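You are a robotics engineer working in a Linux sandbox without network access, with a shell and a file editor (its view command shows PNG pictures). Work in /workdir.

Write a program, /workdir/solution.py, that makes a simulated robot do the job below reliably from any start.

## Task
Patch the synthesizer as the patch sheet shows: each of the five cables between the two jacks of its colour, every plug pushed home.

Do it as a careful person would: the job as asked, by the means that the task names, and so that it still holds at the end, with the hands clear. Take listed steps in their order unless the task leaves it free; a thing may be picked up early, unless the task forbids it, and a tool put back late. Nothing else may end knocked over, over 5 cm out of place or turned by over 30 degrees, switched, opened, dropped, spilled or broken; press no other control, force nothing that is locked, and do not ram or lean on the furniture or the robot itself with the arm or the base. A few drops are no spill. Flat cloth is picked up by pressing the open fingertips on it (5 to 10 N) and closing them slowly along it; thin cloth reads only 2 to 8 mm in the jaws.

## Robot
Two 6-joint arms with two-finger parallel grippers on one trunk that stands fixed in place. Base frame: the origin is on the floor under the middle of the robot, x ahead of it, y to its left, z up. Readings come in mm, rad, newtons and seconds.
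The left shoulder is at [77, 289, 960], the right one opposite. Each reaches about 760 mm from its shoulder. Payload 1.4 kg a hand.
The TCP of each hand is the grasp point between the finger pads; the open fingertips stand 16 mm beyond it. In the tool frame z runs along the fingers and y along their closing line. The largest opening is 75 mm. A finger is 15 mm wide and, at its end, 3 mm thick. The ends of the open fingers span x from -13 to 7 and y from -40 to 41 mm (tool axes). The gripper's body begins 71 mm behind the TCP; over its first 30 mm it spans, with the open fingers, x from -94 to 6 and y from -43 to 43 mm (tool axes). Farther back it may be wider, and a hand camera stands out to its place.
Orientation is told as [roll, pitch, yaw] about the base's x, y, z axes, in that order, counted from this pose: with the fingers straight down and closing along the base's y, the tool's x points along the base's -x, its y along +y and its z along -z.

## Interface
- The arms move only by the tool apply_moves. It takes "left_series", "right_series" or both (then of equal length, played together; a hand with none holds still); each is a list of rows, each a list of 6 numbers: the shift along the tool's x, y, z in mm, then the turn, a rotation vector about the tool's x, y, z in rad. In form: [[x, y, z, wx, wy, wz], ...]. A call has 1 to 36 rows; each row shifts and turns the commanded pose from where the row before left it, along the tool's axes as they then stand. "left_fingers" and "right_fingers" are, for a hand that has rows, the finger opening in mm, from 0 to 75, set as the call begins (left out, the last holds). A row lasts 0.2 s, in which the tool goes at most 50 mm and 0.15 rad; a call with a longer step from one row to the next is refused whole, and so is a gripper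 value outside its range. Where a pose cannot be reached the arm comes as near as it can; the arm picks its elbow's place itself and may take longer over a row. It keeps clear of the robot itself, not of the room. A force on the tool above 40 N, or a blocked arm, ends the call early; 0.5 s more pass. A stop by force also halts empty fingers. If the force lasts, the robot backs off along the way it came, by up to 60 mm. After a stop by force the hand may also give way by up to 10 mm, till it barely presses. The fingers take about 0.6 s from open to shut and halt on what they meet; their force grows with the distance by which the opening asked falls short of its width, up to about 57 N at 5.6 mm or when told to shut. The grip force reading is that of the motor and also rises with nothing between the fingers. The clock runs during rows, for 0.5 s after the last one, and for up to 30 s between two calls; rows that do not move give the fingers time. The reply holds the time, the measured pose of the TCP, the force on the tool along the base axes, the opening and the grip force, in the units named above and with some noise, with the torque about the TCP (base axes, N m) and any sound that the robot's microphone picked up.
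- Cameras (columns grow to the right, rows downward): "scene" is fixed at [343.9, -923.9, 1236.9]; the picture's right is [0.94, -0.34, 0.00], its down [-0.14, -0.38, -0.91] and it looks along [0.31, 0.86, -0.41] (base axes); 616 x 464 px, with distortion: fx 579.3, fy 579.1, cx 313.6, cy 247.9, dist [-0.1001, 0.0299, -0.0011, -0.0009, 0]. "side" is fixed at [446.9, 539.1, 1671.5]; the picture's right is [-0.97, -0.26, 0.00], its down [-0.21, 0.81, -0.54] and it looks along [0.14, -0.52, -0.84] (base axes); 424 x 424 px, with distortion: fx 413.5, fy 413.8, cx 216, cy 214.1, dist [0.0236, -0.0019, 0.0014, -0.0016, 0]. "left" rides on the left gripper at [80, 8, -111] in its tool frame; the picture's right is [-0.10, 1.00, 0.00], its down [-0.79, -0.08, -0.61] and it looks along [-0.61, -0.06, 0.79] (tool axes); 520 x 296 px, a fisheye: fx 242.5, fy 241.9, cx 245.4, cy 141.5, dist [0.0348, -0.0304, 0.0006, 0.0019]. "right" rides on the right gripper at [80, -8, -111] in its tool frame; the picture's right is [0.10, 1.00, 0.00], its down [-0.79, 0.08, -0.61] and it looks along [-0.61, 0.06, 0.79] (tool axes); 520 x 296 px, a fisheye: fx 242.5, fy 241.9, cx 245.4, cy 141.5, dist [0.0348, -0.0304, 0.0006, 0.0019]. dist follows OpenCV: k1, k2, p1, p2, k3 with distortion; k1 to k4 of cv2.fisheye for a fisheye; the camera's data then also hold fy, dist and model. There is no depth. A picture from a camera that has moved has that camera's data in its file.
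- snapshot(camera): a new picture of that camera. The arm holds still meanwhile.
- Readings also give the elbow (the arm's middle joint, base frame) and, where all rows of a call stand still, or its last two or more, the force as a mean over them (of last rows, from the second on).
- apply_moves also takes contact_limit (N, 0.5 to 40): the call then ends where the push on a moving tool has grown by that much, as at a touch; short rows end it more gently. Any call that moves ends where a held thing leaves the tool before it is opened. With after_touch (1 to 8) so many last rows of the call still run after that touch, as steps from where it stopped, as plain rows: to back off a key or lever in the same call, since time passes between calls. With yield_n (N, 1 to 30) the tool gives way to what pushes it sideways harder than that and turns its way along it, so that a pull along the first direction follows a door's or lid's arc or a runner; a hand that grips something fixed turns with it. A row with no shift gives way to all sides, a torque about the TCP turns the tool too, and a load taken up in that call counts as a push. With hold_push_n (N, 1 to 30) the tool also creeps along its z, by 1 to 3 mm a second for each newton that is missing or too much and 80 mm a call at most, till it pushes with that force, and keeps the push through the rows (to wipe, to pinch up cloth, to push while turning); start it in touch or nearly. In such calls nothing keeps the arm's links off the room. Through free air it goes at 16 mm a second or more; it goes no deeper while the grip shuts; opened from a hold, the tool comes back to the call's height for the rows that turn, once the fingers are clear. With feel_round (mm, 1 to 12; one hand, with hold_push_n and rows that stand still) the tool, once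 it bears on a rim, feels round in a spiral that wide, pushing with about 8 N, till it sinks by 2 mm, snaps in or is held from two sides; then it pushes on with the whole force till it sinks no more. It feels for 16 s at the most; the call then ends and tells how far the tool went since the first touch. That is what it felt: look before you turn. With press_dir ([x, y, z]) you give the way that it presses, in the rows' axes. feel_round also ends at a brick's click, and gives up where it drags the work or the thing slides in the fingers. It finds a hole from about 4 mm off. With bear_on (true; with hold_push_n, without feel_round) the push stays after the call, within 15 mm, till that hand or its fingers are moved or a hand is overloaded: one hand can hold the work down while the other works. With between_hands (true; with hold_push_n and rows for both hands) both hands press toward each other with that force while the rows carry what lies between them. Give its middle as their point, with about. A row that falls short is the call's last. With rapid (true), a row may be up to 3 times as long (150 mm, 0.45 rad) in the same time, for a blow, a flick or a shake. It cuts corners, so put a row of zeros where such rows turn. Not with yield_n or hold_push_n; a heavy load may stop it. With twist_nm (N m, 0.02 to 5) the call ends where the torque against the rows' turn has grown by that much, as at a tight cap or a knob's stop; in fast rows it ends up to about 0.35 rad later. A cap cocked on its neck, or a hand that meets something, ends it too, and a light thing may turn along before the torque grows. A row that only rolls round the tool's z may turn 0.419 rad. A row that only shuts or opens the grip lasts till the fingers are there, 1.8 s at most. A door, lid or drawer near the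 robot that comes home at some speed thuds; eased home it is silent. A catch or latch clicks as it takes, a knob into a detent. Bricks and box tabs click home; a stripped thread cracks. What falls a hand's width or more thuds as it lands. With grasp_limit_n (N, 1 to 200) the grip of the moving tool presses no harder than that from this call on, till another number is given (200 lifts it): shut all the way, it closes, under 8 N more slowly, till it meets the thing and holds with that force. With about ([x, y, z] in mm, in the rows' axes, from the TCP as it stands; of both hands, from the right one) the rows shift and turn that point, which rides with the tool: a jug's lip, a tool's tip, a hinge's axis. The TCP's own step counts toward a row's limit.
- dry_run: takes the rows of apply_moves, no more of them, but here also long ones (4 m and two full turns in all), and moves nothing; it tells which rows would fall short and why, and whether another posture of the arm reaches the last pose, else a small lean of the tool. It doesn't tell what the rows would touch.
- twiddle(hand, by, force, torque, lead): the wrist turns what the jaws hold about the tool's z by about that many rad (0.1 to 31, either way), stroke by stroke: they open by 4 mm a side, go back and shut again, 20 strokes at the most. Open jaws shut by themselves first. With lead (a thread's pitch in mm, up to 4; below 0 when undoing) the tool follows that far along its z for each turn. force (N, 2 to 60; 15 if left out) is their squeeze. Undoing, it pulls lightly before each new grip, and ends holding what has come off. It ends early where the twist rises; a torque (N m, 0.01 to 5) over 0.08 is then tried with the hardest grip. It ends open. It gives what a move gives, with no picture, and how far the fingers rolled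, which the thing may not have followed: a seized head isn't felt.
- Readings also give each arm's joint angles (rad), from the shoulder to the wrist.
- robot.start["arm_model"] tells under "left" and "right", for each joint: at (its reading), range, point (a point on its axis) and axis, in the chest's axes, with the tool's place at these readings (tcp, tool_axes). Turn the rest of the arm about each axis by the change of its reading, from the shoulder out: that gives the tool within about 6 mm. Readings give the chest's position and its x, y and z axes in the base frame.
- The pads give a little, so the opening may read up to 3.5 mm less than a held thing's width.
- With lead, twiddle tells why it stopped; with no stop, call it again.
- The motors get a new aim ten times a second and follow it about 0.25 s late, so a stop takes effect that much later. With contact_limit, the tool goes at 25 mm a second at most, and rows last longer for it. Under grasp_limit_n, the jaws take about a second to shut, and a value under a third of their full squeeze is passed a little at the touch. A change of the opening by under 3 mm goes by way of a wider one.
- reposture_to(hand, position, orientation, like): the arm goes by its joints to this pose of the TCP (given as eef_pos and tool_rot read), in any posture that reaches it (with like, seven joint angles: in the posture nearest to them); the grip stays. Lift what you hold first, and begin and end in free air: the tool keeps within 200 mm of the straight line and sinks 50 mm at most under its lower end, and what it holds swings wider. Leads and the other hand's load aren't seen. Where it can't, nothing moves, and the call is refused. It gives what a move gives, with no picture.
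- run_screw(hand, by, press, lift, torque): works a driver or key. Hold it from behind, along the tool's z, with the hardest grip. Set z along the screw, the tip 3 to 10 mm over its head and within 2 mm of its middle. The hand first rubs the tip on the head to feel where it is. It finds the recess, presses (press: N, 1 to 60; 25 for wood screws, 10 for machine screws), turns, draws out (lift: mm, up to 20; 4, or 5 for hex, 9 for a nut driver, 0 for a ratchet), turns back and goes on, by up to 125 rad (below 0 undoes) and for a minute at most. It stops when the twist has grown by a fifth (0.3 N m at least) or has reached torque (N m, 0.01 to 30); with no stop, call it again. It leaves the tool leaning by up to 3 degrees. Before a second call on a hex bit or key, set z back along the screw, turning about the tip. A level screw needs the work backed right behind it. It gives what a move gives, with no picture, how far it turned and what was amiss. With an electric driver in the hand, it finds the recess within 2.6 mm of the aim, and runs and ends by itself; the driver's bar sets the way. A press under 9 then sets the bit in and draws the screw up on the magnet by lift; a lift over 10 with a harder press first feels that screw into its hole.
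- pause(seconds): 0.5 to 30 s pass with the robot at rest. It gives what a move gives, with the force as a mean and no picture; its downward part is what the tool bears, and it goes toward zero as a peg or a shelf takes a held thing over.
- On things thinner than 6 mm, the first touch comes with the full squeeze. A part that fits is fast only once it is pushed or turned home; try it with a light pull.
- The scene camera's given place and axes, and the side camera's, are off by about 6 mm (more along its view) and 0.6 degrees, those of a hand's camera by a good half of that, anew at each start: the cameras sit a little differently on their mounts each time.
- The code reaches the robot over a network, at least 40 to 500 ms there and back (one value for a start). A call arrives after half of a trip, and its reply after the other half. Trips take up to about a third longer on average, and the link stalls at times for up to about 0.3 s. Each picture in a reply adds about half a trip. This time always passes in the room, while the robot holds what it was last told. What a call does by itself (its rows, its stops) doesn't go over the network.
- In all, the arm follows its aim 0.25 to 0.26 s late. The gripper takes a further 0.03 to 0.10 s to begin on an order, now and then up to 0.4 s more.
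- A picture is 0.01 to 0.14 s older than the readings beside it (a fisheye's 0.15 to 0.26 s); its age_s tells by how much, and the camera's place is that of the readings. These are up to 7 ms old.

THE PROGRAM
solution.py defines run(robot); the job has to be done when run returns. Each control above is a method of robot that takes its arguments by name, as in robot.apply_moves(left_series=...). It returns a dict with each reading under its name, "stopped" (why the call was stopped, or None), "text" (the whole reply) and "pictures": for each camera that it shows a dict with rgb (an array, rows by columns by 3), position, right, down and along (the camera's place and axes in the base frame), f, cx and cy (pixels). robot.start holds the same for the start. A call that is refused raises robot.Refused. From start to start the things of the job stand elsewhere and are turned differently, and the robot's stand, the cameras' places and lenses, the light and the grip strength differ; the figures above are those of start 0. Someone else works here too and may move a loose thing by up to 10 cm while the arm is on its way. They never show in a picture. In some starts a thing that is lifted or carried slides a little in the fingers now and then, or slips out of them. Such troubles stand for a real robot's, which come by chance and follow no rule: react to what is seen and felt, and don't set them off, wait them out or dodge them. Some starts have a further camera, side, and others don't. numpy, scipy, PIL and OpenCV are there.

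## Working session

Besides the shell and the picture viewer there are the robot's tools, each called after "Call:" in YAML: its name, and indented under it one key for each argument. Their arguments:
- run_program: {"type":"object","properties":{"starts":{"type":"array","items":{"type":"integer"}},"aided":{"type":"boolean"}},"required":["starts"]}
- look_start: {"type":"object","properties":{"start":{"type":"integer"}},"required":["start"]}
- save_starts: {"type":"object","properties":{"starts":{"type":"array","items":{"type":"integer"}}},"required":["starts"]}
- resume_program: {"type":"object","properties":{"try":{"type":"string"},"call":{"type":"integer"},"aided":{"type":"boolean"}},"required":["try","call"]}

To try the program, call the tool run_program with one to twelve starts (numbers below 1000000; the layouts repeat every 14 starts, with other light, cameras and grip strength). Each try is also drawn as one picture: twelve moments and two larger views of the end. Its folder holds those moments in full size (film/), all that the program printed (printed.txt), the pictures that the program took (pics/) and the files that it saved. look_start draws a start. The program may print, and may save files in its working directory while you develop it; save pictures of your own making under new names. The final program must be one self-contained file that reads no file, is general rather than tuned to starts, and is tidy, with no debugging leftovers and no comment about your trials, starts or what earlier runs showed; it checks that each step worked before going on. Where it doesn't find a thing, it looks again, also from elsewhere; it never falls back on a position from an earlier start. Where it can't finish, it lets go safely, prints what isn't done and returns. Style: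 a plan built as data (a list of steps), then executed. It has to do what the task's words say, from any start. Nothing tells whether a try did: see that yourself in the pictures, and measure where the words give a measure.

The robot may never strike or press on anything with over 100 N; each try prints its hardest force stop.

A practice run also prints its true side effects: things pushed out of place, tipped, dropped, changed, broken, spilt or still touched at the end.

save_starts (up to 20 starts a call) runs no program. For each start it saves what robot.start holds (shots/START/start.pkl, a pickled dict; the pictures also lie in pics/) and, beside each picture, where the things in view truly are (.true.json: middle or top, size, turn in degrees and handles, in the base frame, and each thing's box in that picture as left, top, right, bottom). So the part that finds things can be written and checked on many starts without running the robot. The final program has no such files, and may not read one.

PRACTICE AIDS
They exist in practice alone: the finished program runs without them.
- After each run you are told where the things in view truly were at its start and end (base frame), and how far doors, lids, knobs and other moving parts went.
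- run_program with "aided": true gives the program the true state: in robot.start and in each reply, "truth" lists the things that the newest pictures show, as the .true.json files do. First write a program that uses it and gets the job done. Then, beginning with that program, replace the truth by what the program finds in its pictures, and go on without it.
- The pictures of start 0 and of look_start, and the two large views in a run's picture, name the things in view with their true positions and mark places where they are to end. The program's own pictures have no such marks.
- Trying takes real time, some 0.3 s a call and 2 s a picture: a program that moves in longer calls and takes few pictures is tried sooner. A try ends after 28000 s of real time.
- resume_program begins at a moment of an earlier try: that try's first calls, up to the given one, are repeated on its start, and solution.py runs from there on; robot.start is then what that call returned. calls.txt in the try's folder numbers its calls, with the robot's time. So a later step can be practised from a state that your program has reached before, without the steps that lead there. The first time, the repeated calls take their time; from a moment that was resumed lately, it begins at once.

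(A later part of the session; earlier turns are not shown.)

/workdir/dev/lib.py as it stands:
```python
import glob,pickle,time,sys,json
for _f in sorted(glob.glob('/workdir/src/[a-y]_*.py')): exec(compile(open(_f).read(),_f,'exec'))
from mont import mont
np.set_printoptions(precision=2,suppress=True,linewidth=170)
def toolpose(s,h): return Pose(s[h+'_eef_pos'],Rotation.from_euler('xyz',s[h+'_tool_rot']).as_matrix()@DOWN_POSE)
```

```bash
cd /workdir; ls runs | grep 026; cat dev/seg.py dev/brief.py dev/show.py dev/ck.py; python dev/seg.py 026_start1014 400 720 | cut -c1-260
```

```text
026_start1008
026_start1009
026_start1011
026_start1012
026_start1014
026_start1016
026_start1017
026_start1019
026_start1020
026_start1021
026_start1030
026_start1034
import sys,glob,re
run=glob.glob('/workdir/runs/'+sys.argv[1])[0];t0,t1=map(float,sys.argv[2:4]);t=0;pic=0
for l in open(run+'/log.txt'):
    m=re.match(r'  (left|right) t=([\d.]+)',l)
    if m: t=float(m.group(2))
    if not t0<=t<=t1 or 'fall short' in l or l.startswith(('   terms','CHECK')): continue
    if len(sys.argv)>4 and not re.search(sys.argv[4],l): continue
    print(re.sub(r' +',' ',l).replace('np.','').replace("'",'').replace('[ ','[').replace('array','').rstrip()[:190])
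import sys,glob,re
run=glob.glob('/workdir/runs/'+sys.argv[1])[0];steps=sys.argv[2:]
on=not steps;t=0
for l in open(run+'/log.txt'):
    m=re.match(r'  (left|right) t=([\d.]+)',l)
    if m: t=m.group(2);continue
    m=re.match(r'\[pic (\d+)',l)
    if m: pic=m.group(1);continue
    if l.startswith('CHECKPOINT'): on=not steps or l.split()[2] in steps
    if 'fall short' in l or 'heard: snap' in l and not steps: continue
    if not on or l.startswith(('look','    ','   terms','push','mouth','sheet','errors','rms','search')): continue
    if not steps and not l.startswith(('===','TROUBLE','   TEXT','stage','haul','turn','MOVED','POPPED','REVIEWED','pinch','lane','drag','regrip','DRIFT','cpu','Trace')): continue
    l=re.sub(r' +',' ',l).replace('np.','').replace("'",'').replace('[ ','[')
    l=l.replace('========= a ','== ').replace(' plug into ',' ').replace(' jack ','')
    print(f'{float(t):.0f}s p{pic}',l.rstrip()[:230])
from lib import *
import os
def lastrun(st=None):
    return sorted(glob.glob('/workdir/runs/*'+(f'_start{st}' if st is not None else '')),key=os.path.getmtime)[-1]
def load(run,n):
    d=pickle.load(open(f'{run}/v/{n:03d}.pkl','rb'))
    v=View(d['name'],dict(rgb=d['rgb'],position=d['given'][0],right=d['given'][1][:,0],down=d['given'][1][:,1],along=d['given'][1][:,2],f=d['f'][0],fy=d['f'][1],cx=d['c'][0],cy=d['c'][1],dist=d['k'][:5],model='fisheye' if d['fisheye'] else 'radial'))
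    v.pose=Pose(*d['pose']);v.clear=np.unpackbits(d['clear'])[:v.clear.size].reshape(v.clear.shape);v.d=d
    return v
def pic(v,n=''):
    im=v.rgb[...,::-1].copy()
    if v.fisheye: im=im[::-1,::-1].copy()
    cv2.putText(im,f'{n} {v.name}',(3,14),0,.5,(0,255,255));return im
if __name__=='__main__':
    run=sys.argv[1] if sys.argv[1].startswith('/') else (lastrun() if sys.argv[1]=='-' else sorted(glob.glob('/workdir/runs/'+sys.argv[1]+'*'))[-1])
    mont([pic(load(run,int(n)),n) for n in sys.argv[4:]],int(sys.argv[2]),float(sys.argv[3]))
from show import *
import lib
os.makedirs('/tmp/mock',exist_ok=True);_cwd=os.getcwd();os.chdir('/tmp/mock')
exec(open('/workdir/dev/devhooks.py').read()+open('/workdir/dev/truth.py').read(),lib.__dict__)
os.chdir(_cwd)
lib.log=lambda *a:print('  ',*a)
np.set_printoptions(precision=1,suppress=True,linewidth=170)
class Dummy:
    Refused=RuntimeError
    def dry_run(s,**k): return dict(text='')
def ck(run,n):
    run=glob.glob('/workdir/runs/'+run)[0]
    b,order,tries=lib.restore(Dummy(),f'{run}/ck_{n}.pkl');return b,run
def plug_in_panel(b,p,head,rise):
    return Plug(b.panel@p,b.panel.R@(heading(rad(head))*np.cos(rad(rise))+UP*np.sin(rad(rise))))
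 right t=403.8 rows=13 at=[484.6 -375.6 796.8] err=[0.9 1.9 -2.4] F=[3.1 1.2 -0.3] w=28.0 {right_fingers: 28.0} g=0.1
[pic 45 right]
refit by [-0.5 1.2 0.9] turn 1 evidence 0.96 [1. 1. 0. 1.]
 right t=405.9 rows=6 at=[481.3 -384.6 768.8] err=[2.5 -0.1 0.5] F=[-0.7 0.4 0.4] w=28.0 {} g=0.1
 right t=407.8 rows=6 at=[479.1 -383.9 759.2] err=[2.1 0.1 3.6] F=[3.1 1.3 6.5] w=28.0 {} g=0.2
set down off by [1. 2.2 -1.3 0.1 -0.6 -0.2]
 right t=410.8 rows=7 at=[476.6 -383.4 759.2] err=[-0.4 0.6 3.6] F=[2.7 1.4 5.1] w=11.2 {grasp_limit_n: 10, right_fingers: 0.0} g=6.7
 right t=412.4 rows=5 at=[484.5 -379.8 798.7] err=[2.5 -1.7 -0.8] F=[-1. -0.4 -0.6] w=10.4 {grasp_limit_n: 200} g=53.3
mouth turn 0.0 1.436352384626522
brushing route 11
 right t=420.7 rows=35 at=[522.7 -111.8 868.2] err=[3.6 1.3 -0.6] F=[-2.3 0. 0.9] w=10.4 {} g=53.1
 right t=422.5 rows=6 at=[520.4 -113. 844.3] err=[1.3 0.1 -0.6] F=[-1.2 -0.6 0.2] w=10.4 {} g=53.4
 left t=427.0 rows=18 at=[558.2 -25.6 896.2] err=[-1.5 -2.8 0.9] F=[-2.6 1.4 -0.9] w=0.0 {} g=41.4
[pic 46 left]
look left (20, ([-1. , -0.3, 0.3, 0. , 0.1, -0.3]))
hold [33.9 -1.2 20.1] was [30. 0. 17.8] lean 71.1 side 0.9 [True_] from [-37.5 185.2 121.4]
 left t=432.1 rows=14 at=[440.6 36.5 894.7] err=[0.8 0.3 -0.6] F=[-0.2 0.8 -0.1] w=0.0 {} g=41.8
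[pic 47 left]
look left (32, ([-0.7, -0.3, -0. , -0. , 0.2, 0.2]))
hold [34.1 -2.2 20.4] was [33.9 -1.2 20.1] lean 71.0 side 1.8 [True_, True_] from [-220.6 94.6 120.1]
 right t=435.6 rows=7 at=[521.2 -112. 838.6] err=[1.6 -0.3 -0.6] F=[-0.9 -0.4 1. ] w=10.4 {} g=53.5
 right t=437.7 rows=7 at=[519.7 -111.9 841. ] err=[1.4 -0.5 1.3] F=[0.1 0.1 0.8] w=10.4 {} g=52.9
[pic 48 left]
look left (33, ([-0.4, -0.1, -0.1, -0. , 0.1, 0.2]))
hold [33.8 -2.3 20.6] was [34.1 -2.2 20.4] lean 70.2 side 0.5 [True_, True_] from [-220.7 94.6 120.1]
 right t=441.7 rows=9 at=[519.8 -110.4 826.8] err=[7.4 2.5 11. ] F=[-0.9 0. 3.1] w=10.4 {} g=53.5
enter tip [-0.1 0.4 -7.4] [-0.9 0. 3.1]
 left t=445.6 rows=15 at=[321.5 461.7 984.7] err=[1.5 1.8 -0.6] F=[-1.8 -2.1 -1.1] w=0.0 {} g=41.5
 right t=447.0 rows=4 at=[520.4 -112. 823.8] err=[11.8 3.3 16.9] F=[-2.4 -0.8 5.3] w=10.4 {} g=53.2
push 5 tip [0.2 -1.4 -10.4] [-2.4 -0.8 5.3] 0
 right t=448.2 rows=3 at=[521.1 -111.9 824.9] err=[1.5 -1.7 1.2] F=[-2.4 -0.7 2.9] w=10.4 {} g=53.6
 right t=449.5 rows=3 at=[521.7 -112.8 824.8] err=[0.6 -0.9 -0.1] F=[-7.2 -0.4 5.6] w=10.4 {} g=53.0
 right t=452.4 rows=5 at=[521. -111.8 825.3] err=[-0.1 0.1 0.4] F=[0. -0.7 0.2] w=15.4 {grasp_limit_n: 200, right_fingers: 16.0} g=0.1
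 right t=453.8 rows=4 at=[520.7 -114.3 823.4] err=[2.3 -0.3 1.1] F=[-0.4 -0.1 -0.1] w=15.4 {} g=0.1
 right t=455.0 rows=3 at=[519. -113.1 822.5] err=[2.4 0.7 1.1] F=[0.5 1.1 -1.1] w=15.4 {} g=0.1
 right t=456.8 rows=5 at=[519.5 -112.2 822.9] err=[2.9 1.6 1.5] F=[0.5 0.1 0.7] w=10.6 {grasp_limit_n: 200, right_fingers: 0.0} g=54.0
regrip [1.4 1.9 0.7]
 right t=458.2 rows=4 at=[519.1 -111.3 820.9] err=[11.6 6.1 16.7] F=[-0.6 0.2 6. ] w=10.6 {} g=53.8
push 5 tip [1.5 1.2 -10.8] [-0.6 0.2 6. ] 0
 right t=459.6 rows=4 at=[518.7 -112.3 818.4] err=[19. 8.6 26.3] F=[-2.3 1.2 9. ] w=10.6 {} g=53.5
push 8 tip [1.2 0.2 -13.3] [-2.3 1.2 9. ] 0
 TEXT [heard: snap]
 right t=461.1 rows=4 at=[517.6 -112. 814.1] err=[26.1 12.5 33.9] F=[2.7 0.8 8.8] w=10.6 {} g=53.7
push 11 tip [-0.3 0.5 -17.6] [2.7 0.8 8.8] 1
 right t=462.5 rows=4 at=[520.2 -112.2 818.7] err=[0.4 -0.1 0.6] F=[-1.5 0.3 -0.4] w=10.6 {} g=54.2
 right t=464.3 rows=5 at=[520.1 -111.4 819.2] err=[0.3 0.7 1.1] F=[0.6 -0.1 -1.6] w=19.6 {grasp_limit_n: 200, right_fingers: 20.0} g=0.1
 right t=465.8 rows=4 at=[503.5 -111.2 835.9] err=[3.3 1.3 1.8] F=[1.4 0.1 -1.5] w=19.6 {} g=0.1
 right t=467.4 rows=5 at=[493.5 -111.8 898.4] err=[3.7 -0.2 1.2] F=[0.5 0.5 -0.4] w=19.6 {} g=0.1
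========= a green plug into IN jack 4
 right t=474.1 rows=20 at=[513. -320.6 860.2] err=[0.1 0.6 4.9] F=[-3.9 -0.3 -0.4] w=0.0 {right_fingers: 0.0} g=41.7
[pic 49 right]
look right (30, ([-1. , 1.4, -1.1, -0.2, -0. , 0.2]))
 right t=478.6 rows=11 at=[513.3 -412. 853.6] err=[0.5 -0.8 -1.8] F=[2.5 0.1 -0.1] w=0.0 {} g=42.0
[pic 50 right]
look right (29, ([-0.9, -2.1, 1.2, -0.1, 0.2, 0.1]))
 green at [-25.7 -221.8 -40.6] heading 33 rise 21 evidence 1.75
 green at [86.4 41. -45.5] heading -139 rise -0 evidence -0.17
 green at [215.5 70.3 25.4] heading -136 rise 20 evidence -0.03
 green at [189.6 46.7 37.2] heading -136 rise 18 evidence -0.15
 green at [87.8 165.5 -45.5] heading 0 rise 0 evidence 0.00
 green at [266.3 332. -37.5] heading 0 rise 0 evidence 0.00
LYING green [[-25.7 -221.8 -40.6] head 32 rise 21 ev 1.8] TRUE []
grasp right lean 75 roll 15 skew 0 bite 6.0 direct True cost 2.4 room 10.6 open 28.0 deeper 5.4 clutter 0/48
 right t=482.6 rows=7 at=[514.7 -317.9 801. ] err=[2.1 1.4 -0. ] F=[-3.9 0. 1. ] w=28.0 {right_fingers: 28.0} g=0.1
[pic 51 right]
refit by [-1.1 -0.7 0.1] turn -2 evidence 0.90 [1. 1. 0. 1.]
 right t=484.6 rows=6 at=[509.4 -313.1 767.8] err=[0.7 -0.8 -2.1] F=[3.3 0.3 -0.6] w=28.0 {} g=0.0
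 right t=486.4 rows=6 at=[511.1 -311.2 761.4] err=[2.2 -1. 3.5] F=[3. -1.1 7.9] w=28.0 {} g=0.0
set down off by [2.4 -1.3 -0.8 -0.1 -0.5 0.2]
 right t=489.5 rows=7 at=[511.8 -311.3 760. ] err=[2.9 -1. 2. ] F=[-0.3 -0.4 2.9] w=11.5 {grasp_limit_n: 10, right_fingers: 0.0} g=10.2
 right t=491.1 rows=5 at=[509.5 -320.4 796.7] err=[0.7 1.1 -3.9] F=[1. 0.6 -1.4] w=10.6 {grasp_limit_n: 200} g=54.1
mouth turn 0.0 1.2651208935487472
 right t=498.6 rows=31 at=[477.3 -116.2 868.7] err=[-0.2 -2.3 1. ] F=[-1.4 -0.3 0.6] w=10.6 {} g=53.7
 right t=500.6 rows=7 at=[478.2 -116.1 843.3] err=[0.7 -2.2 -0.5] F=[-1. -1.2 1.1] w=10.6 {} g=53.8
 left t=505.2 rows=18 at=[546.2 -26.6 896.5] err=[3. -0.6 1.2] F=[-2.6 2. 0. ] w=0.0 {} g=41.7
[pic 52 left]
look left (19, ([-0.8, -0.7, 0.4, -0. , 0.1, -0.2]))
hold [32. -1.4 12. ] was [30. 0. 13.2] lean 81.3 side 0.9 [True_] from [-42.8 188.1 121.6]
 left t=510.0 rows=12 at=[453.3 33.7 894.7] err=[0. 0.8 -0.6] F=[1. -1.5 -1. ] w=0.0 {} g=41.4
[pic 53 left]
look left (29, ([-0.7, -0.8, 0.3, -0. , 0.1, 0.1]))
hold [32.3 -1.7 12. ] was [32. -1.4 12. ] lean 81.9 side 0.9 [True_, True_] from [-211.2 136.5 119.2]
 right t=513.7 rows=8 at=[477.2 -111. 833.7] err=[2.5 0.3 -0.3] F=[-1. -1.7 1.2] w=10.6 {} g=53.6
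 right t=515.8 rows=7 at=[474.2 -112.1 833.9] err=[1.5 -0.5 -0.4] F=[0.3 0.3 1.2] w=10.6 {} g=53.9
 right t=518.0 rows=7 at=[474.8 -110.7 833.6] err=[1.6 0.2 -0.8] F=[0. -0.5 1.2] w=10.6 {} g=53.5
hidden
 left t=520.4 rows=7 at=[390.1 10.6 892.8] err=[-1.8 3.1 -2.6] F=[-0.3 -0.1 -0.6] w=0.0 {} g=41.2
[pic 54 left]
look left (22, ([-1.9, -2. , 0.7, -0.1, 0. , 0. ]))
hold [30.9 -1.9 12. ] was [32.3 -1.7 12. ] lean 81.2 side 0.0 [True_, True_] from [-250.9 181.4 118.2]
 right t=524.5 rows=9 at=[475.1 -111.2 821.5] err=[5.3 1.7 8.9] F=[-1.2 0.2 2.9] w=10.6 {} g=54.2
enter tip [0.1 -0.6 -6.2] [-1.2 0.2 2.9]
 left t=528.6 rows=16 at=[322.5 461.8 984.8] err=[2.5 1.9 -0.6] F=[-2.6 -0.9 -1.9] w=0.0 {} g=42.0
 right t=530.1 rows=4 at=[475.6 -111.1 817.4] err=[7.1 4.2 13.1] F=[-2.5 -0.2 6.5] w=10.6 {} g=53.5
push 5 tip [0.4 -0.6 -10.3] [-2.5 -0.2 6.5] 0
 right t=531.4 rows=3 at=[476.8 -111.2 818.3] err=[1.7 -0.1 0.9] F=[-7.6 -1.4 4.8] w=10.6 {} g=54.1
 right t=532.6 rows=3 at=[477.3 -111.3 818.6] err=[0.5 -0.1 0.3] F=[-8.2 -0.7 3.3] w=10.6 {} g=53.6
 right t=535.1 rows=5 at=[476.7 -111.2 818.7] err=[-0.1 0. 0.4] F=[-0.9 0.3 0.1] w=15.7 {grasp_limit_n: 200, right_fingers: 16.0} g=0.0
 right t=536.7 rows=5 at=[474.5 -112.9 821.9] err=[1.3 0. -0.3] F=[0.9 0.1 -1.9] w=15.7 {} g=0.1
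 right t=537.9 rows=3 at=[474.6 -113.3 822.7] err=[2.4 -0.5 0.3] F=[0.2 0.9 -1.5] w=15.7 {} g=0.1
 right t=539.7 rows=5 at=[474.4 -112.8 822.9] err=[2.2 -0. 0.5] F=[0.8 2.2 0. ] w=10.6 {grasp_limit_n: 200, right_fingers: 0.0} g=54.3
regrip [1.5 0.3 0.8]
 right t=541.1 rows=4 at=[474.3 -112.9 820.5] err=[10.1 4.7 13.2] F=[-3.9 1.1 7.7] w=10.6 {} g=53.8
push 5 tip [3. -0.7 -11. ] [-3.9 1.1 7.7] 0
 right t=542.5 rows=4 at=[474. -112.8 816.9] err=[16.5 8. 20.3] F=[-0.6 0.9 7.4] w=10.6 {} g=53.7
push 8 tip [2.5 -0.6 -14.7] [-0.6 0.9 7.4] 0
 TEXT [heard: snap]
 right t=544.0 rows=4 at=[473.4 -113.1 813.6] err=[22.9 11.1 28.5] F=[-8.6 0.5 17.5] w=10.6 {} g=54.2
push 11 tip [1.7 -1. -18. ] [-8.6 0.5 17.5] 1
 right t=545.4 rows=4 at=[475. -112.5 817.4] err=[0.3 0.1 -0.6] F=[-4.3 -0.2 1.1] w=10.6 {} g=53.8
 right t=547.6 rows=5 at=[474.7 -112.1 817.3] err=[0. 0.5 -0.7] F=[-0.2 -0.2 0.6] w=19.6 {grasp_limit_n: 200, right_fingers: 20.0} g=0.2
 right t=549.0 rows=4 at=[458.2 -110.8 832. ] err=[3.1 -0.4 -0.6] F=[2.3 0.3 -0.9] w=19.6 {} g=0.1
 right t=550.7 rows=5 at=[445.7 -108.4 892. ] err=[1.1 1. -1.2] F=[0.1 -0.8 -1.5] w=19.6 {} g=0.1
 right t=554.6 rows=15 at=[396.3 -83.7 856.6] err=[3.8 0.2 1.3] F=[-0.7 -0.1 0.5] w=0.0 {right_fingers: 0.0} g=41.9
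[pic 55 right]
look right (26, ([0.2, 4.4, -0. , 1. , 0.3, 0.1]))
 right t=561.7 rows=24 at=[394.4 -174.6 855.4] err=[1.9 -0.8 0.1] F=[-0.2 0. 0.4] w=0.0 {} g=41.6
[pic 56 right]
look right (23, ([-1. , -0.2, 0.3, 0.2, 0.6, 0.1]))
gap (IN, 3) -1.2 evidence 1.58 of 2
========= a purple plug into IN jack 6
 right t=570.2 rows=20 at=[526.4 -516.8 857.3] err=[2.5 -1.1 2. ] F=[-2.8 1. -0.7] w=0.0 {} g=41.6
[pic 57 right]
look right (33, ([-0.7, -3.6, -1. , -0.3, 0.2, -0.1]))
 right t=575.7 rows=8 at=[496.3 -335.5 856.3] err=[2.4 0.2 1. ] F=[-2.1 0.4 -0.5] w=0.0 {} g=42.0
[pic 58 right]
look right (33, ([0.6, -1.5, -1. , -0.2, 0.1, -0.1]))
 purple at [7.9 -512.3 -51.4] heading -19 rise 17 evidence 0.93
 purple at [26.1 -400.5 -53.1] heading -32 rise -8 evidence 1.19
 purple at [264.1 126.6 -45.5] heading 0 rise 0 evidence 0.00
 right t=582.1 rows=10 at=[457.9 -604.5 856.2] err=[2. -3.5 0.9] F=[-1.4 0.6 -0.1] w=0.0 {} g=42.0
[pic 59 right]
look right (11, ([-1.4, -1.1, -1.3, -0.1, 0.2, 0. ]))
 purple at [26.5 -400.2 -53.1] heading -31 rise -8 evidence 1.70
 purple at [11.3 -512. -51.8] heading -19 rise 15 evidence 1.22
 purple at [263.1 114.5 -45.5] heading 0 rise 0 evidence 0.00
 purple at [264.1 126.6 -45.5] heading 0 rise 0 evidence 0.00
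LYING purple [[26.5 -400.2 -53.1] head -32 rise -8 ev 1.7, [11.3 -512. -51.8] head -20 rise 15 ev 1.2] TRUE []
grasp right lean 120 roll 0 skew 0 bite 6.0 direct False cost 8.7 room 36.0 open 28.0 deeper 0.8 clutter 0/11
grasp right lean 75 roll -40 skew 36 bite 6.0 direct True cost 5.4 room 21.8 open 34.0 deeper 0.7 clutter 0/0
 cheapest 4.6
relay right at [-149.7 -165.1 112.3] back [0.5 -0.9 0. ] to 60 helper lean 135 turn -90 q [-4. -19. 158. -15. -1. 68.] [-24. 27. 107. 50. 56. 18.] [-50. 59. 49. 21. -34. -28.] cost 4.6 of 20
 right t=589.0 rows=14 at=[557.6 -485. 789.4] err=[3.6 -1.4 0.6] F=[-2.1 0.7 1.1] w=28.0 {right_fingers: 28.0} g=0.0
[pic 60 right]
refit by [-1.2 -5. -1.1] turn -1 evidence 0.66 [1. 0.9 0. 0.9]
 right t=591.1 rows=6 at=[566.8 -495.9 759.4] err=[3.1 -0.7 1.7] F=[-1.7 0.2 1.1] w=28.0 {} g=0.0
 right t=592.9 rows=6 at=[566.3 -496.4 749. ] err=[6.5 -1.8 4.2] F=[-1.5 0.7 3.5] w=28.0 {} g=0.1
set down off by [0.4 0.2 -1.2 -0. -0.3 -0.1]
 right t=596.1 rows=7 at=[564.9 -498.2 748.5] err=[5.1 -3.6 3.7] F=[-3.9 1.2 4.5] w=11.5 {grasp_limit_n: 10, right_fingers: 0.0} g=6.0
 right t=597.8 rows=5 at=[558. -491.2 785.1] err=[3.5 -1.6 -2.7] F=[0.8 -0.8 -1. ] w=10.6 {grasp_limit_n: 200} g=52.1
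 right t=603.0 rows=22 at=[390.5 -286.9 912.7] err=[-0.3 -0.2 -1.3] F=[1.8 -0.9 -0.5] w=10.6 {} g=52.4
 left t=608.7 rows=24 at=[384. -207.2 940.2] err=[0.8 0.9 1.1] F=[-2.1 2.1 0.3] w=17.1 {left_fingers: 17.0} g=0.0
 left t=611.4 rows=10 at=[384.4 -257.1 910.6] err=[0.3 0.2 1.3] F=[-1.7 3.2 1.6] w=17.1 {} g=0.0
 left t=613.2 rows=5 at=[383.2 -257.2 910.3] err=[-0.9 0.1 1. ] F=[-3.3 2.3 -0.7] w=10.9 {grasp_limit_n: 200, left_fingers: 0.0} g=53.8
PIN -3.5 10.9
 left t=614.8 rows=5 at=[383.1 -257. 908. ] err=[-1. 0.3 -1.3] F=[-1.6 2.2 -0.7] w=17.1 {grasp_limit_n: 200, left_fingers: 17.0} g=0.0
 left t=616.8 rows=7 at=[383.8 -253.9 910.4] err=[1.5 0.5 1.1] F=[-2.6 4.3 -0.7] w=17.1 {} g=0.1
 left t=618.8 rows=7 at=[381.6 -254.2 909.3] err=[0.6 0.5 0.9] F=[-2.7 2.7 0. ] w=17.1 {} g=0.1
 left t=620.6 rows=5 at=[380.8 -254.9 909.9] err=[-0.2 -0.2 1.5] F=[1. -0.8 0. ] w=10.4 {grasp_limit_n: 200, left_fingers: 0.0} g=54.3
PIN 0 10.4
 left t=622.5 rows=5 at=[381.3 -254. 909.7] err=[0.4 0.7 1.3] F=[-1.6 1. 0.1] w=17.4 {grasp_limit_n: 200, left_fingers: 17.0} g=0.0
 left t=624.7 rows=8 at=[380.7 -251.6 912.2] err=[0.2 -0.2 3. ] F=[1.1 -1.6 0.1] w=17.4 {} g=0.0
 left t=626.8 rows=7 at=[380.3 -249.3 907. ] err=[0.2 1.8 0. ] F=[-1.7 3.4 -0.2] w=17.4 {} g=0.1
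 left t=628.8 rows=7 at=[380.7 -252.4 912. ] err=[0.4 0.4 3.2] F=[-1.5 3.2 -0.7] w=17.4 {} g=0.1
 left t=630.6 rows=5 at=[379.8 -252.8 912.6] err=[-0.5 0. 3.7] F=[0.9 -1.1 2.3] w=2.2 {grasp_limit_n: 200, left_fingers: 0.0} g=53.7
PIN 3.5 2.2
 right t=632.4 rows=5 at=[388.9 -288.2 910.7] err=[-1.9 -1.5 -3.3] F=[1.7 -0.4 -0.1] w=20.4 {grasp_limit_n: 200, right_fingers: 20.0} g=0.0
 right t=635.0 rows=10 at=[390.6 -291.9 915.9] err=[2.9 -2.2 -2.3] F=[-2.2 1. 0.2] w=20.4 {} g=0.6
 right t=637.4 rows=9 at=[392.7 -290.8 914.8] err=[0.4 0. -0.6] F=[-2.5 0. -0.5] w=20.4 {} g=0.7
 right t=639.2 rows=5 at=[393. -291.5 913.7] err=[0.7 -0.7 -1.7] F=[-0.9 0.7 0.2] w=0.0 {grasp_limit_n: 200, right_fingers: 0.0} g=36.9
 right t=641.1 rows=5 at=[394.6 -289.5 917.3] err=[2.3 1.3 1.9] F=[-0.9 0.3 0.6] w=19.9 {grasp_limit_n: 200, right_fingers: 20.0} g=0.1
 right t=643.1 rows=7 at=[394.8 -286.1 915.9] err=[0.9 0.9 3.3] F=[-0.5 -1.1 2.4] w=19.9 {} g=0.1
 right t=645.1 rows=7 at=[393.1 -287.2 912.2] err=[-0.1 0.5 2.2] F=[-1.5 -0.5 2.1] w=19.9 {} g=0.1
 right t=646.9 rows=5 at=[394.7 -287.5 910.2] err=[1.5 0.2 0.1] F=[0. -0.9 0.6] w=0.0 {grasp_limit_n: 200, right_fingers: 0.0} g=41.5
 right t=648.7 rows=5 at=[395.1 -285.6 913.5] err=[2. 2.1 3.4] F=[1. -0.9 0.4] w=19.9 {grasp_limit_n: 200, right_fingers: 20.0} g=0.1
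 right t=650.3 rows=5 at=[395.1 -285.6 913.4] err=[2. 2.1 3.3] F=[0.1 -0.5 1.5] w=19.9 {grasp_limit_n: 200, right_fingers: 20.0} g=0.1
 right t=652.1 rows=6 at=[377.6 -328.2 942. ] err=[0.5 0.3 -0.8] F=[-1.2 1.4 0.9] w=19.9 {} g=0.0
TROUBLE the plug has slipped
 left t=654.9 rows=10 at=[378.3 -252.3 781.6] err=[-1.5 0.4 -1. ] F=[-1.6 2.2 0.8] w=2.0 {} g=53.5
 TEXT [heard: thud, thud]
 left t=656.7 rows=5 at=[379.3 -252.6 781.4] err=[-0.4 0.2 -1.1] F=[-1.9 0.9 0.4] w=28.0 {grasp_limit_n: 200, left_fingers: 28.0} g=0.1
 left t=658.2 rows=4 at=[377.8 -236. 809.7] err=[-0.9 -0.4 -2.8] F=[-0.6 -1. -0.7] w=28.0 {} g=0.0
 left t=664.3 rows=25 at=[322.4 458.9 986.8] err=[2.4 -1.1 1.5] F=[-1.9 -0.7 -0.8] w=28.0 {} g=0.0
 right t=667.6 rows=12 at=[320.8 -459. 983.6] err=[0.8 1. -1.8] F=[1.5 -1.4 0.5] w=19.9 {} g=0.1
========= a purple plug into IN jack 6
 right t=670.8 rows=9 at=[381.3 -282.4 856.3] err=[1.6 0.5 0.9] F=[0.3 -0.1 0.9] w=0.0 {right_fingers: 0.0} g=42.0
[pic 61 right]
look right (28, ([0.3, -0.1, -0.7, 0. , 0.1, -0.1]))
 right t=676.0 rows=14 at=[411.2 -222.5 855. ] err=[1.4 0.3 -0.3] F=[-0.9 -0.8 -0.3] w=0.0 {} g=41.4
[pic 62 right]
look right (14, ([-1.7, 0.5, -1.7, -0.3, 0.2, 0.3]))
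LYING purple [] TRUE []
 right t=680.3 rows=10 at=[362. -119.7 855.6] err=[-1.1 1.3 0.2] F=[-0.6 -0.3 0.1] w=0.0 {} g=41.7
[pic 63 right]
look right (29, ([-0.5, 1.4, 0.5, 0.3, 0.4, 0.3]))
 right t=688.7 rows=30 at=[395.8 -62.1 856.5] err=[2.8 -1.1 1.2] F=[-0.7 -0.3 1. ] w=0.0 {} g=41.3
[pic 64 right]
DRIFT (float64(5.1842624351532125), float64(2.8134871436437066)) 25
look right (25, ([-2.6, 4.5, -0.8, 1. , 0.5, 0.3]))
 purple at [266.8 140.1 -54.5] heading 0 rise 0 evidence 0.00
LYING purple [] TRUE []
 right t=698.0 rows=23 at=[532.5 -399.4 857.6] err=[-0.9 0.1 2.2] F=[-1.8 0.3 -0.5] w=0.0 {} g=41.8
[pic 65 right]
look right (30, ([-0.2, 0.5, 0.8, 0. , 0.2, 0.1]))
 right t=705.6 rows=19 at=[534.5 -368.9 853.8] err=[1.1 0.6 -1.5] F=[-3. 0.3 0.2] w=0.0 {} g=42.0
[pic 66 right]
look right None
 purple at [267.1 137.1 -54.5] heading 0 rise 0 evidence 0.00
LYING purple [] TRUE []
 right t=709.2 rows=10 at=[321.5 -462.7 984.5] err=[1.5 -2.7 -0.8] F=[1.4 -1.5 0.9] w=0.0 {} g=41.3
 left t=715.4 rows=26 at=[409.1 -56.4 856.9] err=[1.1 2.5 1.5] F=[-2.6 1.7 -1. ] w=0.0 {left_fingers: 0.0} g=41.5
[pic 67 left]
look left (22, ([-3.5, -3.2, 0.6, -0.3, 0.3, -0.4]))
```

```bash
cd /workdir; ls runs/026_start1014 | head -30; ls runs/026_start1014/film | head -20; grep -n "def film" -A14 dev/*.py | head -50; cat dev/truth.py | head -120
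```

```text
calls.txt
ck_1024.pkl
ck_105.pkl
ck_1099.pkl
ck_1181.pkl
ck_1201.pkl
ck_1218.pkl
ck_1300.pkl
ck_162.pkl
ck_221.pkl
ck_266.pkl
ck_321.pkl
ck_373.pkl
ck_447.pkl
ck_519.pkl
ck_594.pkl
ck_61.pkl
ck_666.pkl
ck_720.pkl
ck_782.pkl
ck_855.pkl
ck_909.pkl
ck_929.pkl
ck_946.pkl
ck_96.pkl
film
film.png
log.txt
pics
printed.txt
00_0s.png
01_43s.png
02_128s.png
03_218s.png
04_337s.png
05_658s.png
06_820s.png
07_1137s.png
08_1410s.png
09_1738s.png
10_2373s.png
11_2589s.png
dev/truth.py:30:def film(b,arm=None):
dev/truth.py-31-    if _TRUTH.get('last'):
dev/truth.py-32-        b.picture(b.fixed[0])
dev/truth.py-33-        if arm: b.picture(arm.hand)
dev/truth.py-34-class _P(pickle.Pickler):
dev/truth.py-35-    def persistent_id(s,o):
dev/truth.py-36-        if isinstance(o,Spy): return 'robot'
dev/truth.py-37-        if isinstance(o,type) and globals().get(o.__name__) is o and o.__name__ in ('Patcher','Arm','Pose','View','Face','Plug','Step','Grasp','Touch','Ear'): return o.__name__
dev/truth.py-38-class _U(pickle.Unpickler):
dev/truth.py-39-    def persistent_load(s,n): return s.robot if n=='robot' else globals()[n]
dev/truth.py-40-def checkpoint(b,tries):
dev/truth.py-41-    order=b.order
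dev/truth.py-42-    n=b.robot.n;index=sum(tries.values());log('CHECKPOINT',n,index)
dev/truth.py-43-    _P(open(f'ck_{n}.pkl','wb')).dump((b,order,tries,dict(_TRUTH)))
dev/truth.py-44-    if index>=_STOP[0] or _TRUTH.get('t',0)>_STOP[1]: log('CUT');raise Done()

def truths(name):
    return [t for t in _TRUTH.get('last') or [] if t['name']==name]
def true_panel(b):
    t=truths('desk synthesizer')
    if t: _TRUTH['panel']=(np.array(t[0]['centre'])+[0,0,18.5],t[0]['yaw']+90)
    if 'panel' not in _TRUTH: return None
    return Pose(_TRUTH['panel'][0],rot([0,0,rad(_TRUTH['panel'][1])]))@Pose([-2,0,0])
def true_plugs_now(b,colour):
    P=true_panel(b)
    if P is None: return []
    F=b.panel@P.inv();out=[]
    for t in truths(colour+' patch plug'):
        a,k=rad(t['yaw']+90),rad(t['tilt']);back=F.R@(heading(a)*np.sin(k)+UP*np.cos(k))
        out.append((Plug(F@np.array(t['centre'],float)+2*back,back),t))
    return out
def show(b,p):
    return f"{b.panel.inv()@p.middle} head {np.degrees(azimuth(p.back@b.panel.R)):.0f} rise {np.degrees(np.arcsin(p.back[2])):.0f}"
def check_lying(b,colour,plugs):
    log('LYING',colour,[show(b,p)+f' ev {p.evidence:.1f}' for p in plugs],'TRUE',[show(b,p) for p,t in true_plugs_now(b,colour)])
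def check_hand(b,arm,colour,held,snap=True):
    if not _TRUTH.get('last'): return
    if snap: b.picture(arm.hand)
    for p,t in true_plugs_now(b,colour):
        if norm(p.middle-arm.pose.p)<35:
            a=p.back@arm.pose.R;log('   INHAND tip',arm.pose.inv()@p.tip,'model',held.p,'lean',round(np.degrees(np.arctan2(-a[0],-a[2])),1),'ERR',p.tip-arm.pose@held.p)
def check_seat(b,jack,colour):
    for p,t in true_plugs_now(b,colour):
        if norm(p.tip-b.panel@jack_place(jack))<20: log('   TRUE gap',t['centre'][2]-806,'tilt',t['tilt'])
def film(b,arm=None):
    if _TRUTH.get('last'):
        b.picture(b.fixed[0])
        if arm: b.picture(arm.hand)
class _P(pickle.Pickler):
    def persistent_id(s,o):
        if isinstance(o,Spy): return 'robot'
        if isinstance(o,type) and globals().get(o.__name__) is o and o.__name__ in ('Patcher','Arm','Pose','View','Face','Plug','Step','Grasp','Touch','Ear'): return o.__name__
class _U(pickle.Unpickler):
    def persistent_load(s,n): return s.robot if n=='robot' else globals()[n]
def checkpoint(b,tries):
    order=b.order
    n=b.robot.n;index=sum(tries.values());log('CHECKPOINT',n,index)
    _P(open(f'ck_{n}.pkl','wb')).dump((b,order,tries,dict(_TRUTH)))
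    if index>=_STOP[0] or _TRUTH.get('t',0)>_STOP[1]: log('CUT');raise Done()
class Done(BaseException): pass
_STOP=[999,2500]
def restore(robot,path):
    u=_U(open(path,'rb'));u.robot=robot;b,order,tries,t=u.load();_TRUTH.update(t)
    b.__dict__.setdefault("staged",{c:[] for c in COLOURS});b.__dict__.setdefault("table",b.panel)
    robot.n=int(path.split('_')[-1][:-4])
    return b,order,tries
def told(b,g):
    return f"{g.arm.hand} at {b.panel.inv()@g.plug.middle} heading {np.degrees(azimuth(g.plug.back@b.panel.R)):.0f} rise {np.degrees(np.arcsin(g.plug.back[2])):.0f} roll {np.degrees(g.roll):.0f} lean {np.degrees(g.lean):.0f} room {b.room_for(g):.0f}"
```

```bash
cd /workdir; for r in runs/026*; do echo $r; grep -E "^PIN|^relay|TROUBLE.*(slipped|hold of the pin)" $r/log.txt | cut -c1-170; done
```

```text
runs/026_start1008
runs/026_start1009
relay left at [-103.9  131.2  102.9] back [0.5 0.8 0.4] to 60 helper lean 135 turn 90 q [-37.  14. 161. -79.  33. -61.] [-10.   9. 136. -22. -36. -48.] [ 37.  29. 117. -3
PIN -3.5 2.4
TROUBLE the plug has slipped 
TROUBLE the plug has slipped 
runs/026_start1011
runs/026_start1012
relay right at [-141.   -46.7  114.8] back [ 0.4 -0.9  0. ] to 60 helper lean 135 turn -90 q [ 36.   2. 165. -54. -32.  92.] [  2.  15. 150. -47.  49.  76.] [-41.  29.  9
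PIN -3.5 10.8
PIN 0 9.9
PIN 3.5 2.4
runs/026_start1014
relay right at [-149.7 -165.1  112.3] back [ 0.5 -0.9  0. ] to 60 helper lean 135 turn -90 q [ -4. -19. 158. -15.  -1.  68.] [-24.  27. 107.  50.  56.  18.] [-50.  59.  4
PIN -3.5 10.9
PIN 0 10.4
PIN 3.5 2.2
TROUBLE the plug has slipped 
relay left at [-106.9  131.8  102.9] back [0.5 0.7 0.4] to 60 helper lean 135 turn 90 q [-38.  18. 154. -75.  28. -67.] [-14.  15. 129. -18. -38. -54.] [ 32.  25. 125. -3
PIN -3.5 2.0
runs/026_start1016
relay right at [  -8.9 -183.4  114.8] back [ 1.  -0.2  0. ] to 60 helper lean 135 turn -90 q [ 49.  -2. 166. -54. -31.  99.] [ 15.  12. 151. -48.  51.  82.] [-42.   7. 12
relay right at [  -8.9 -183.4  114.8] back [ 1.  -0.2  0. ] to 60 helper lean 135 turn -90 q [ 49.  -2. 166. -54. -31.  99.] [ 15.  12. 151. -48.  51.  82.] [-42.   7. 12
relay left at [  5.8 -64.2 192.9] back [-0.5  0.9  0.1] to 60 helper lean 135 turn 90 q [-34. -11. 148. -29.  19. -91.] [-14.  -1. 140. -30. -31. -83.] [ 32.  29.  75.  3
PIN -3.5 10.4
PIN 0 2.2
relay right at [-49.2  61.4 192. ] back [ 1.  -0.3  0.1] to 60 helper lean 135 turn -90 q [ 45.  26. 103. -22.  -8.  95.] [ 37.  33.  95. -19.  22.  91.] [ -1.  22.  84. 
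PIN -3.5 2.2
relay left at [ -7.6  50.2 190.3] back [-0.1  1.   0.1] to 60 helper lean 135 turn 90 q [-10.   0. 120.   2.  -3. -67.] [  3.  36.  72.  56. -53. -36.] [35. 48. 53. 26. 3
relay left at [-130.8   44.4  115.9] back [0.1 1.  0. ] to 60 helper lean 150 turn 90 q [ 13.   2. 164. -59. -30. -69.] [ 18.  46.  86.  77. -69.  23.] [ 57.  40.  86. -1
PIN -3.5 2.2
relay left at [-134.4   11.5  102.9] back [0.2 0.9 0.4] to 60 helper lean 150 turn 90 q [ 14.   9. 167. -77. -47. -50.] [ 13.  27. 103.  55. -61.  24.] [ 64.  43. 112. -6
PIN -3.5 2.2
relay left at [-32.9  56.2 196.8] back [-0.5  0.9 -0. ] to 60 helper lean 150 turn 90 q [-28.  -5. 142. -25.  49. -97.] [  9.  11. 128. -23. -55. -76.] [39. 49. 49. 28. 3
relay left at [-42.4  49.6 237.6] back [-0.2  1.  -0.1] to 60 helper lean 135 turn 165 q [-23. -14. 141. -22.  36. -87.] [ 10.  21.  99.  24. -71. -47.] [ 33.  56.  67. -
PIN -3.5 2.2
runs/026_start1017
relay right at [-192.5  -96.    97.2] back [ 0.6 -0.7  0.4] to 60 helper lean 135 turn -90 q [ 25. -15. 140.  19. -17.  64.] [  7.   8. 118.  42.  22.  46.] [-44.  43. 11
PIN -3.5 10.5
PIN 0 2.0
TROUBLE the plug has slipped 
relay left at [-115.8   11.8  102. ] back [0.7 0.6 0.4] to 60 helper lean 135 turn 90 q [-51.  27. 143. -75.  39. -66.] [-25.  25. 114. -11. -37. -54.] [ 24.  16. 138. -4
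relay left at [-199.1   50.5  117.6] back [ 0.8  0.6 -0.1] to 60 helper lean 120 turn 150 q [ -63.    9.  153.  -44.   60. -106.] [-19.  24. 136. -38. -60. -75.] [ 22.  3
PIN -3.5 10.5
PIN 0 10.2
PIN 3.5 2.0
runs/026_start1019
relay right at [-192.1 -140.4   95.4] back [ 0.6 -0.7  0.5] to 60 helper lean 135 turn -90 q [  2. -29. 154.   7. -16.  39.] [-17.   9. 112.  54.  21.  21.] [-54.  67.  8
relay right at [-149.7  -14.9   96.1] back [ 0.5 -0.7  0.4] to 60 helper lean 135 turn -90 q [ 18.  -9. 136.  17. -11.  63.] [  2.   9. 115.  39.  24.  47.] [-40.  53. 10
PIN -3.5 10.6
PIN 0 1.9
relay left at [-109.1  132.4  102.9] back [0.6 0.7 0.4] to 60 helper lean 135 turn 90 q [-44.  24. 144. -68.  28. -63.] [-22.  22. 119. -14. -36. -52.] [ 24.  18. 136. -4
PIN -3.5 2.3
runs/026_start1020
relay right at [-10.1 -54.2 100.6] back [-0.1 -0.9  0.3] to 60 helper lean 135 turn -90 q [ 22.  14. 113.  10. -27.  69.] [ 4. 37. 76. 50. 25. 51.] [-29.  67.  61. -21. -
relay right at [-11.  -48.8 102.2] back [-0.1 -1.   0.2] to 60 helper lean 135 turn -90 q [ 25.  14. 115.   8. -34.  70.] [ 3. 41. 71. 55. 29. 48.] [-29.  64.  64. -16. -
PIN -3.5 10.5
PIN 0 2.0
relay right at [-97.5 -47.5 104.4] back [ 0.1 -1.   0.1] to 60 helper lean 150 turn -90 q [ 19.  -4. 139.  -7. -27.  56.] [-4. 40. 74. 68. 32. 26.] [-44.  51.  97. -50. -
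relay right at [-94.3  -5.3 117.6] back [ 0.2 -1.  -0.1] to 60 helper lean 135 turn -165 q [ 17.   3. 168. -68. -13.  82.] [-8. 45. 89. 64. 72. -7.] [-38.  56. 100. -66. 
PIN -3.5 2.0
relay right at [-75.2  22.2 114.8] back [-0.5 -0.9  0. ] to 60 helper lean 135 turn -90 q [ 33.  -5. 168. -54. -37.  96.] [ -3.  11. 155. -51.  47.  79.] [-42.  43.  70. 
PIN -3.5 10.2
PIN 0 2.0
relay right at [ 32.3  -4.9 190.9] back [-0.  -1.   0.1] to 60 helper lean 135 turn -90 q [  5.  21. 108.  -8.  51.  61.] [ 5. 29. 94.  9. 60. 52.] [-33.  35.  73.  22. -
relay right at [-128.4  -46.3  153.9] back [-0.1 -1.  -0.1] to 60 helper lean 150 turn -90 q [  8. -21. 149.  -9. -12.  72.] [-15.  31.  92.  63.  56.  16.] [-48.  42.  7
relay right at [-81.3  60.9  94.6] back [-0.3 -0.8  0.5] to 60 helper lean 120 turn -90 q [ 26. -19. 153. -11.  -6.  65.] [ 15. -10. 144.  -2.  15.  57.] [-37.  36. 103. 
PIN -3.5 2.0
relay right at [ 15.6  92.9 110. ] back [-0.8 -0.6  0.2] to 60 helper lean 135 turn -90 q [ 39.   7. 157. -57. -17.  97.] [ 38.   8. 157. -57. -16.  97.] [-27.  46.  65. 
PIN -3.5 10.5
PIN 0 2.4
runs/026_start1021
relay right at [-156.  -217.9   98. ] back [ 0.7 -0.6  0.4] to 60 helper lean 150 turn -90 q [ -6. -13. 140.  11.   7.  32.] [-14.  21. 100.  58.  28.  12.] [-54.  61.  9
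runs/026_start1030
TROUBLE the plug has slipped 
relay left at [ -90.3 -146.2  137.1] back [0.  0.9 0.5] to 60 helper lean 135 turn 90 q [-45. -29. 152.  -1.  18. -66.] [-24. -13. 135.  17. -24. -50.] [ 43.   9. 150. -6
PIN -3.5 10.6
PIN 0 10.3
PIN 3.5 1.9
TROUBLE the plug has slipped 
TROUBLE the plug has slipped 
TROUBLE the plug has slipped 
TROUBLE the plug has slipped 
TROUBLE the plug has slipped 
TROUBLE the plug has slipped 
TROUBLE the plug has slipped 
TROUBLE the plug has slipped 
TROUBLE the plug has slipped 
runs/026_start1034
relay right at [-10.9 -48.9 102.2] back [-0.1 -1.   0.2] to 60 helper lean 135 turn -90 q [ 25.  14. 115.   8. -34.  71.] [ 3. 41. 71. 56. 29. 49.] [-30.  64.  63. -15. -
PIN -3.5 2.0
relay right at [-111.7  -57.7  116.8] back [-0.5 -0.8 -0. ] to 60 helper lean 150 turn -90 q [ 27.  -0. 162. -48. -54. 102.] [-19.  16. 146. -43.  58.  74.] [-45.  57.  5
relay right at [-94.2  -5.3 117.6] back [ 0.2 -1.  -0.1] to 60 helper lean 135 turn -165 q [ 17.   3. 168. -68. -13.  82.] [-8. 45. 89. 64. 72. -6.] [-38.  57. 100. -66. 
PIN -3.5 2.3
relay right at [-83.5  71.1 117.6] back [-0.1 -1.  -0.1] to 60 helper lean 135 turn -165 q [ 52.  -1. 162. -40. -63. 110.] [ -1.  17. 146. -37.  64.  69.] [-33.  54. 107.
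PIN -3.5 10.6
PIN 0 10.6
PIN 3.5 2.0
relay right at [ 32.4  -4.9 190.9] back [-0.  -1.   0.1] to 60 helper lean 135 turn -90 q [  5.  21. 108.  -8.  51.  62.] [ 4. 29. 94.  9. 60. 52.] [-33.  35.  73.  23. -
relay right at [-184.1  -48.6  102.6] back [ 0.4 -0.9  0.3] to 60 helper lean 150 turn -90 q [-13. -14. 166. -43.  25.  39.] [-13.  36.  84.  75.  40. -16.] [-63.  50.  9
PIN -3.5 2.2
relay right at [-85.4  -8.  197.6] back [-0.1 -1.  -0.1] to 60 helper lean 120 turn -150 q [ 29. -20. 155. -29. -39.  91.] [-10.  17. 113.  21.  72.  41.] [-35.  61.  47.
relay right at [-85.1  71.9 111.8] back [-0.3 -1.  -0.1] to 60 helper lean 150 turn -90 q [ 44.  -2. 128.  33. -43. 111.] [  4.  14. 122.  30.  42.  63.] [-36.  33. 113. 
PIN -3.5 2.2
relay right at [-96.1 114.9 197.6] back [ 0.2 -1.  -0.1] to 60 helper lean 120 turn -150 q [ 50. -32. 161. -22. -42.  92.] [  6.  12. 119.  29.  73.  33.] [-34.  21. 120.
```

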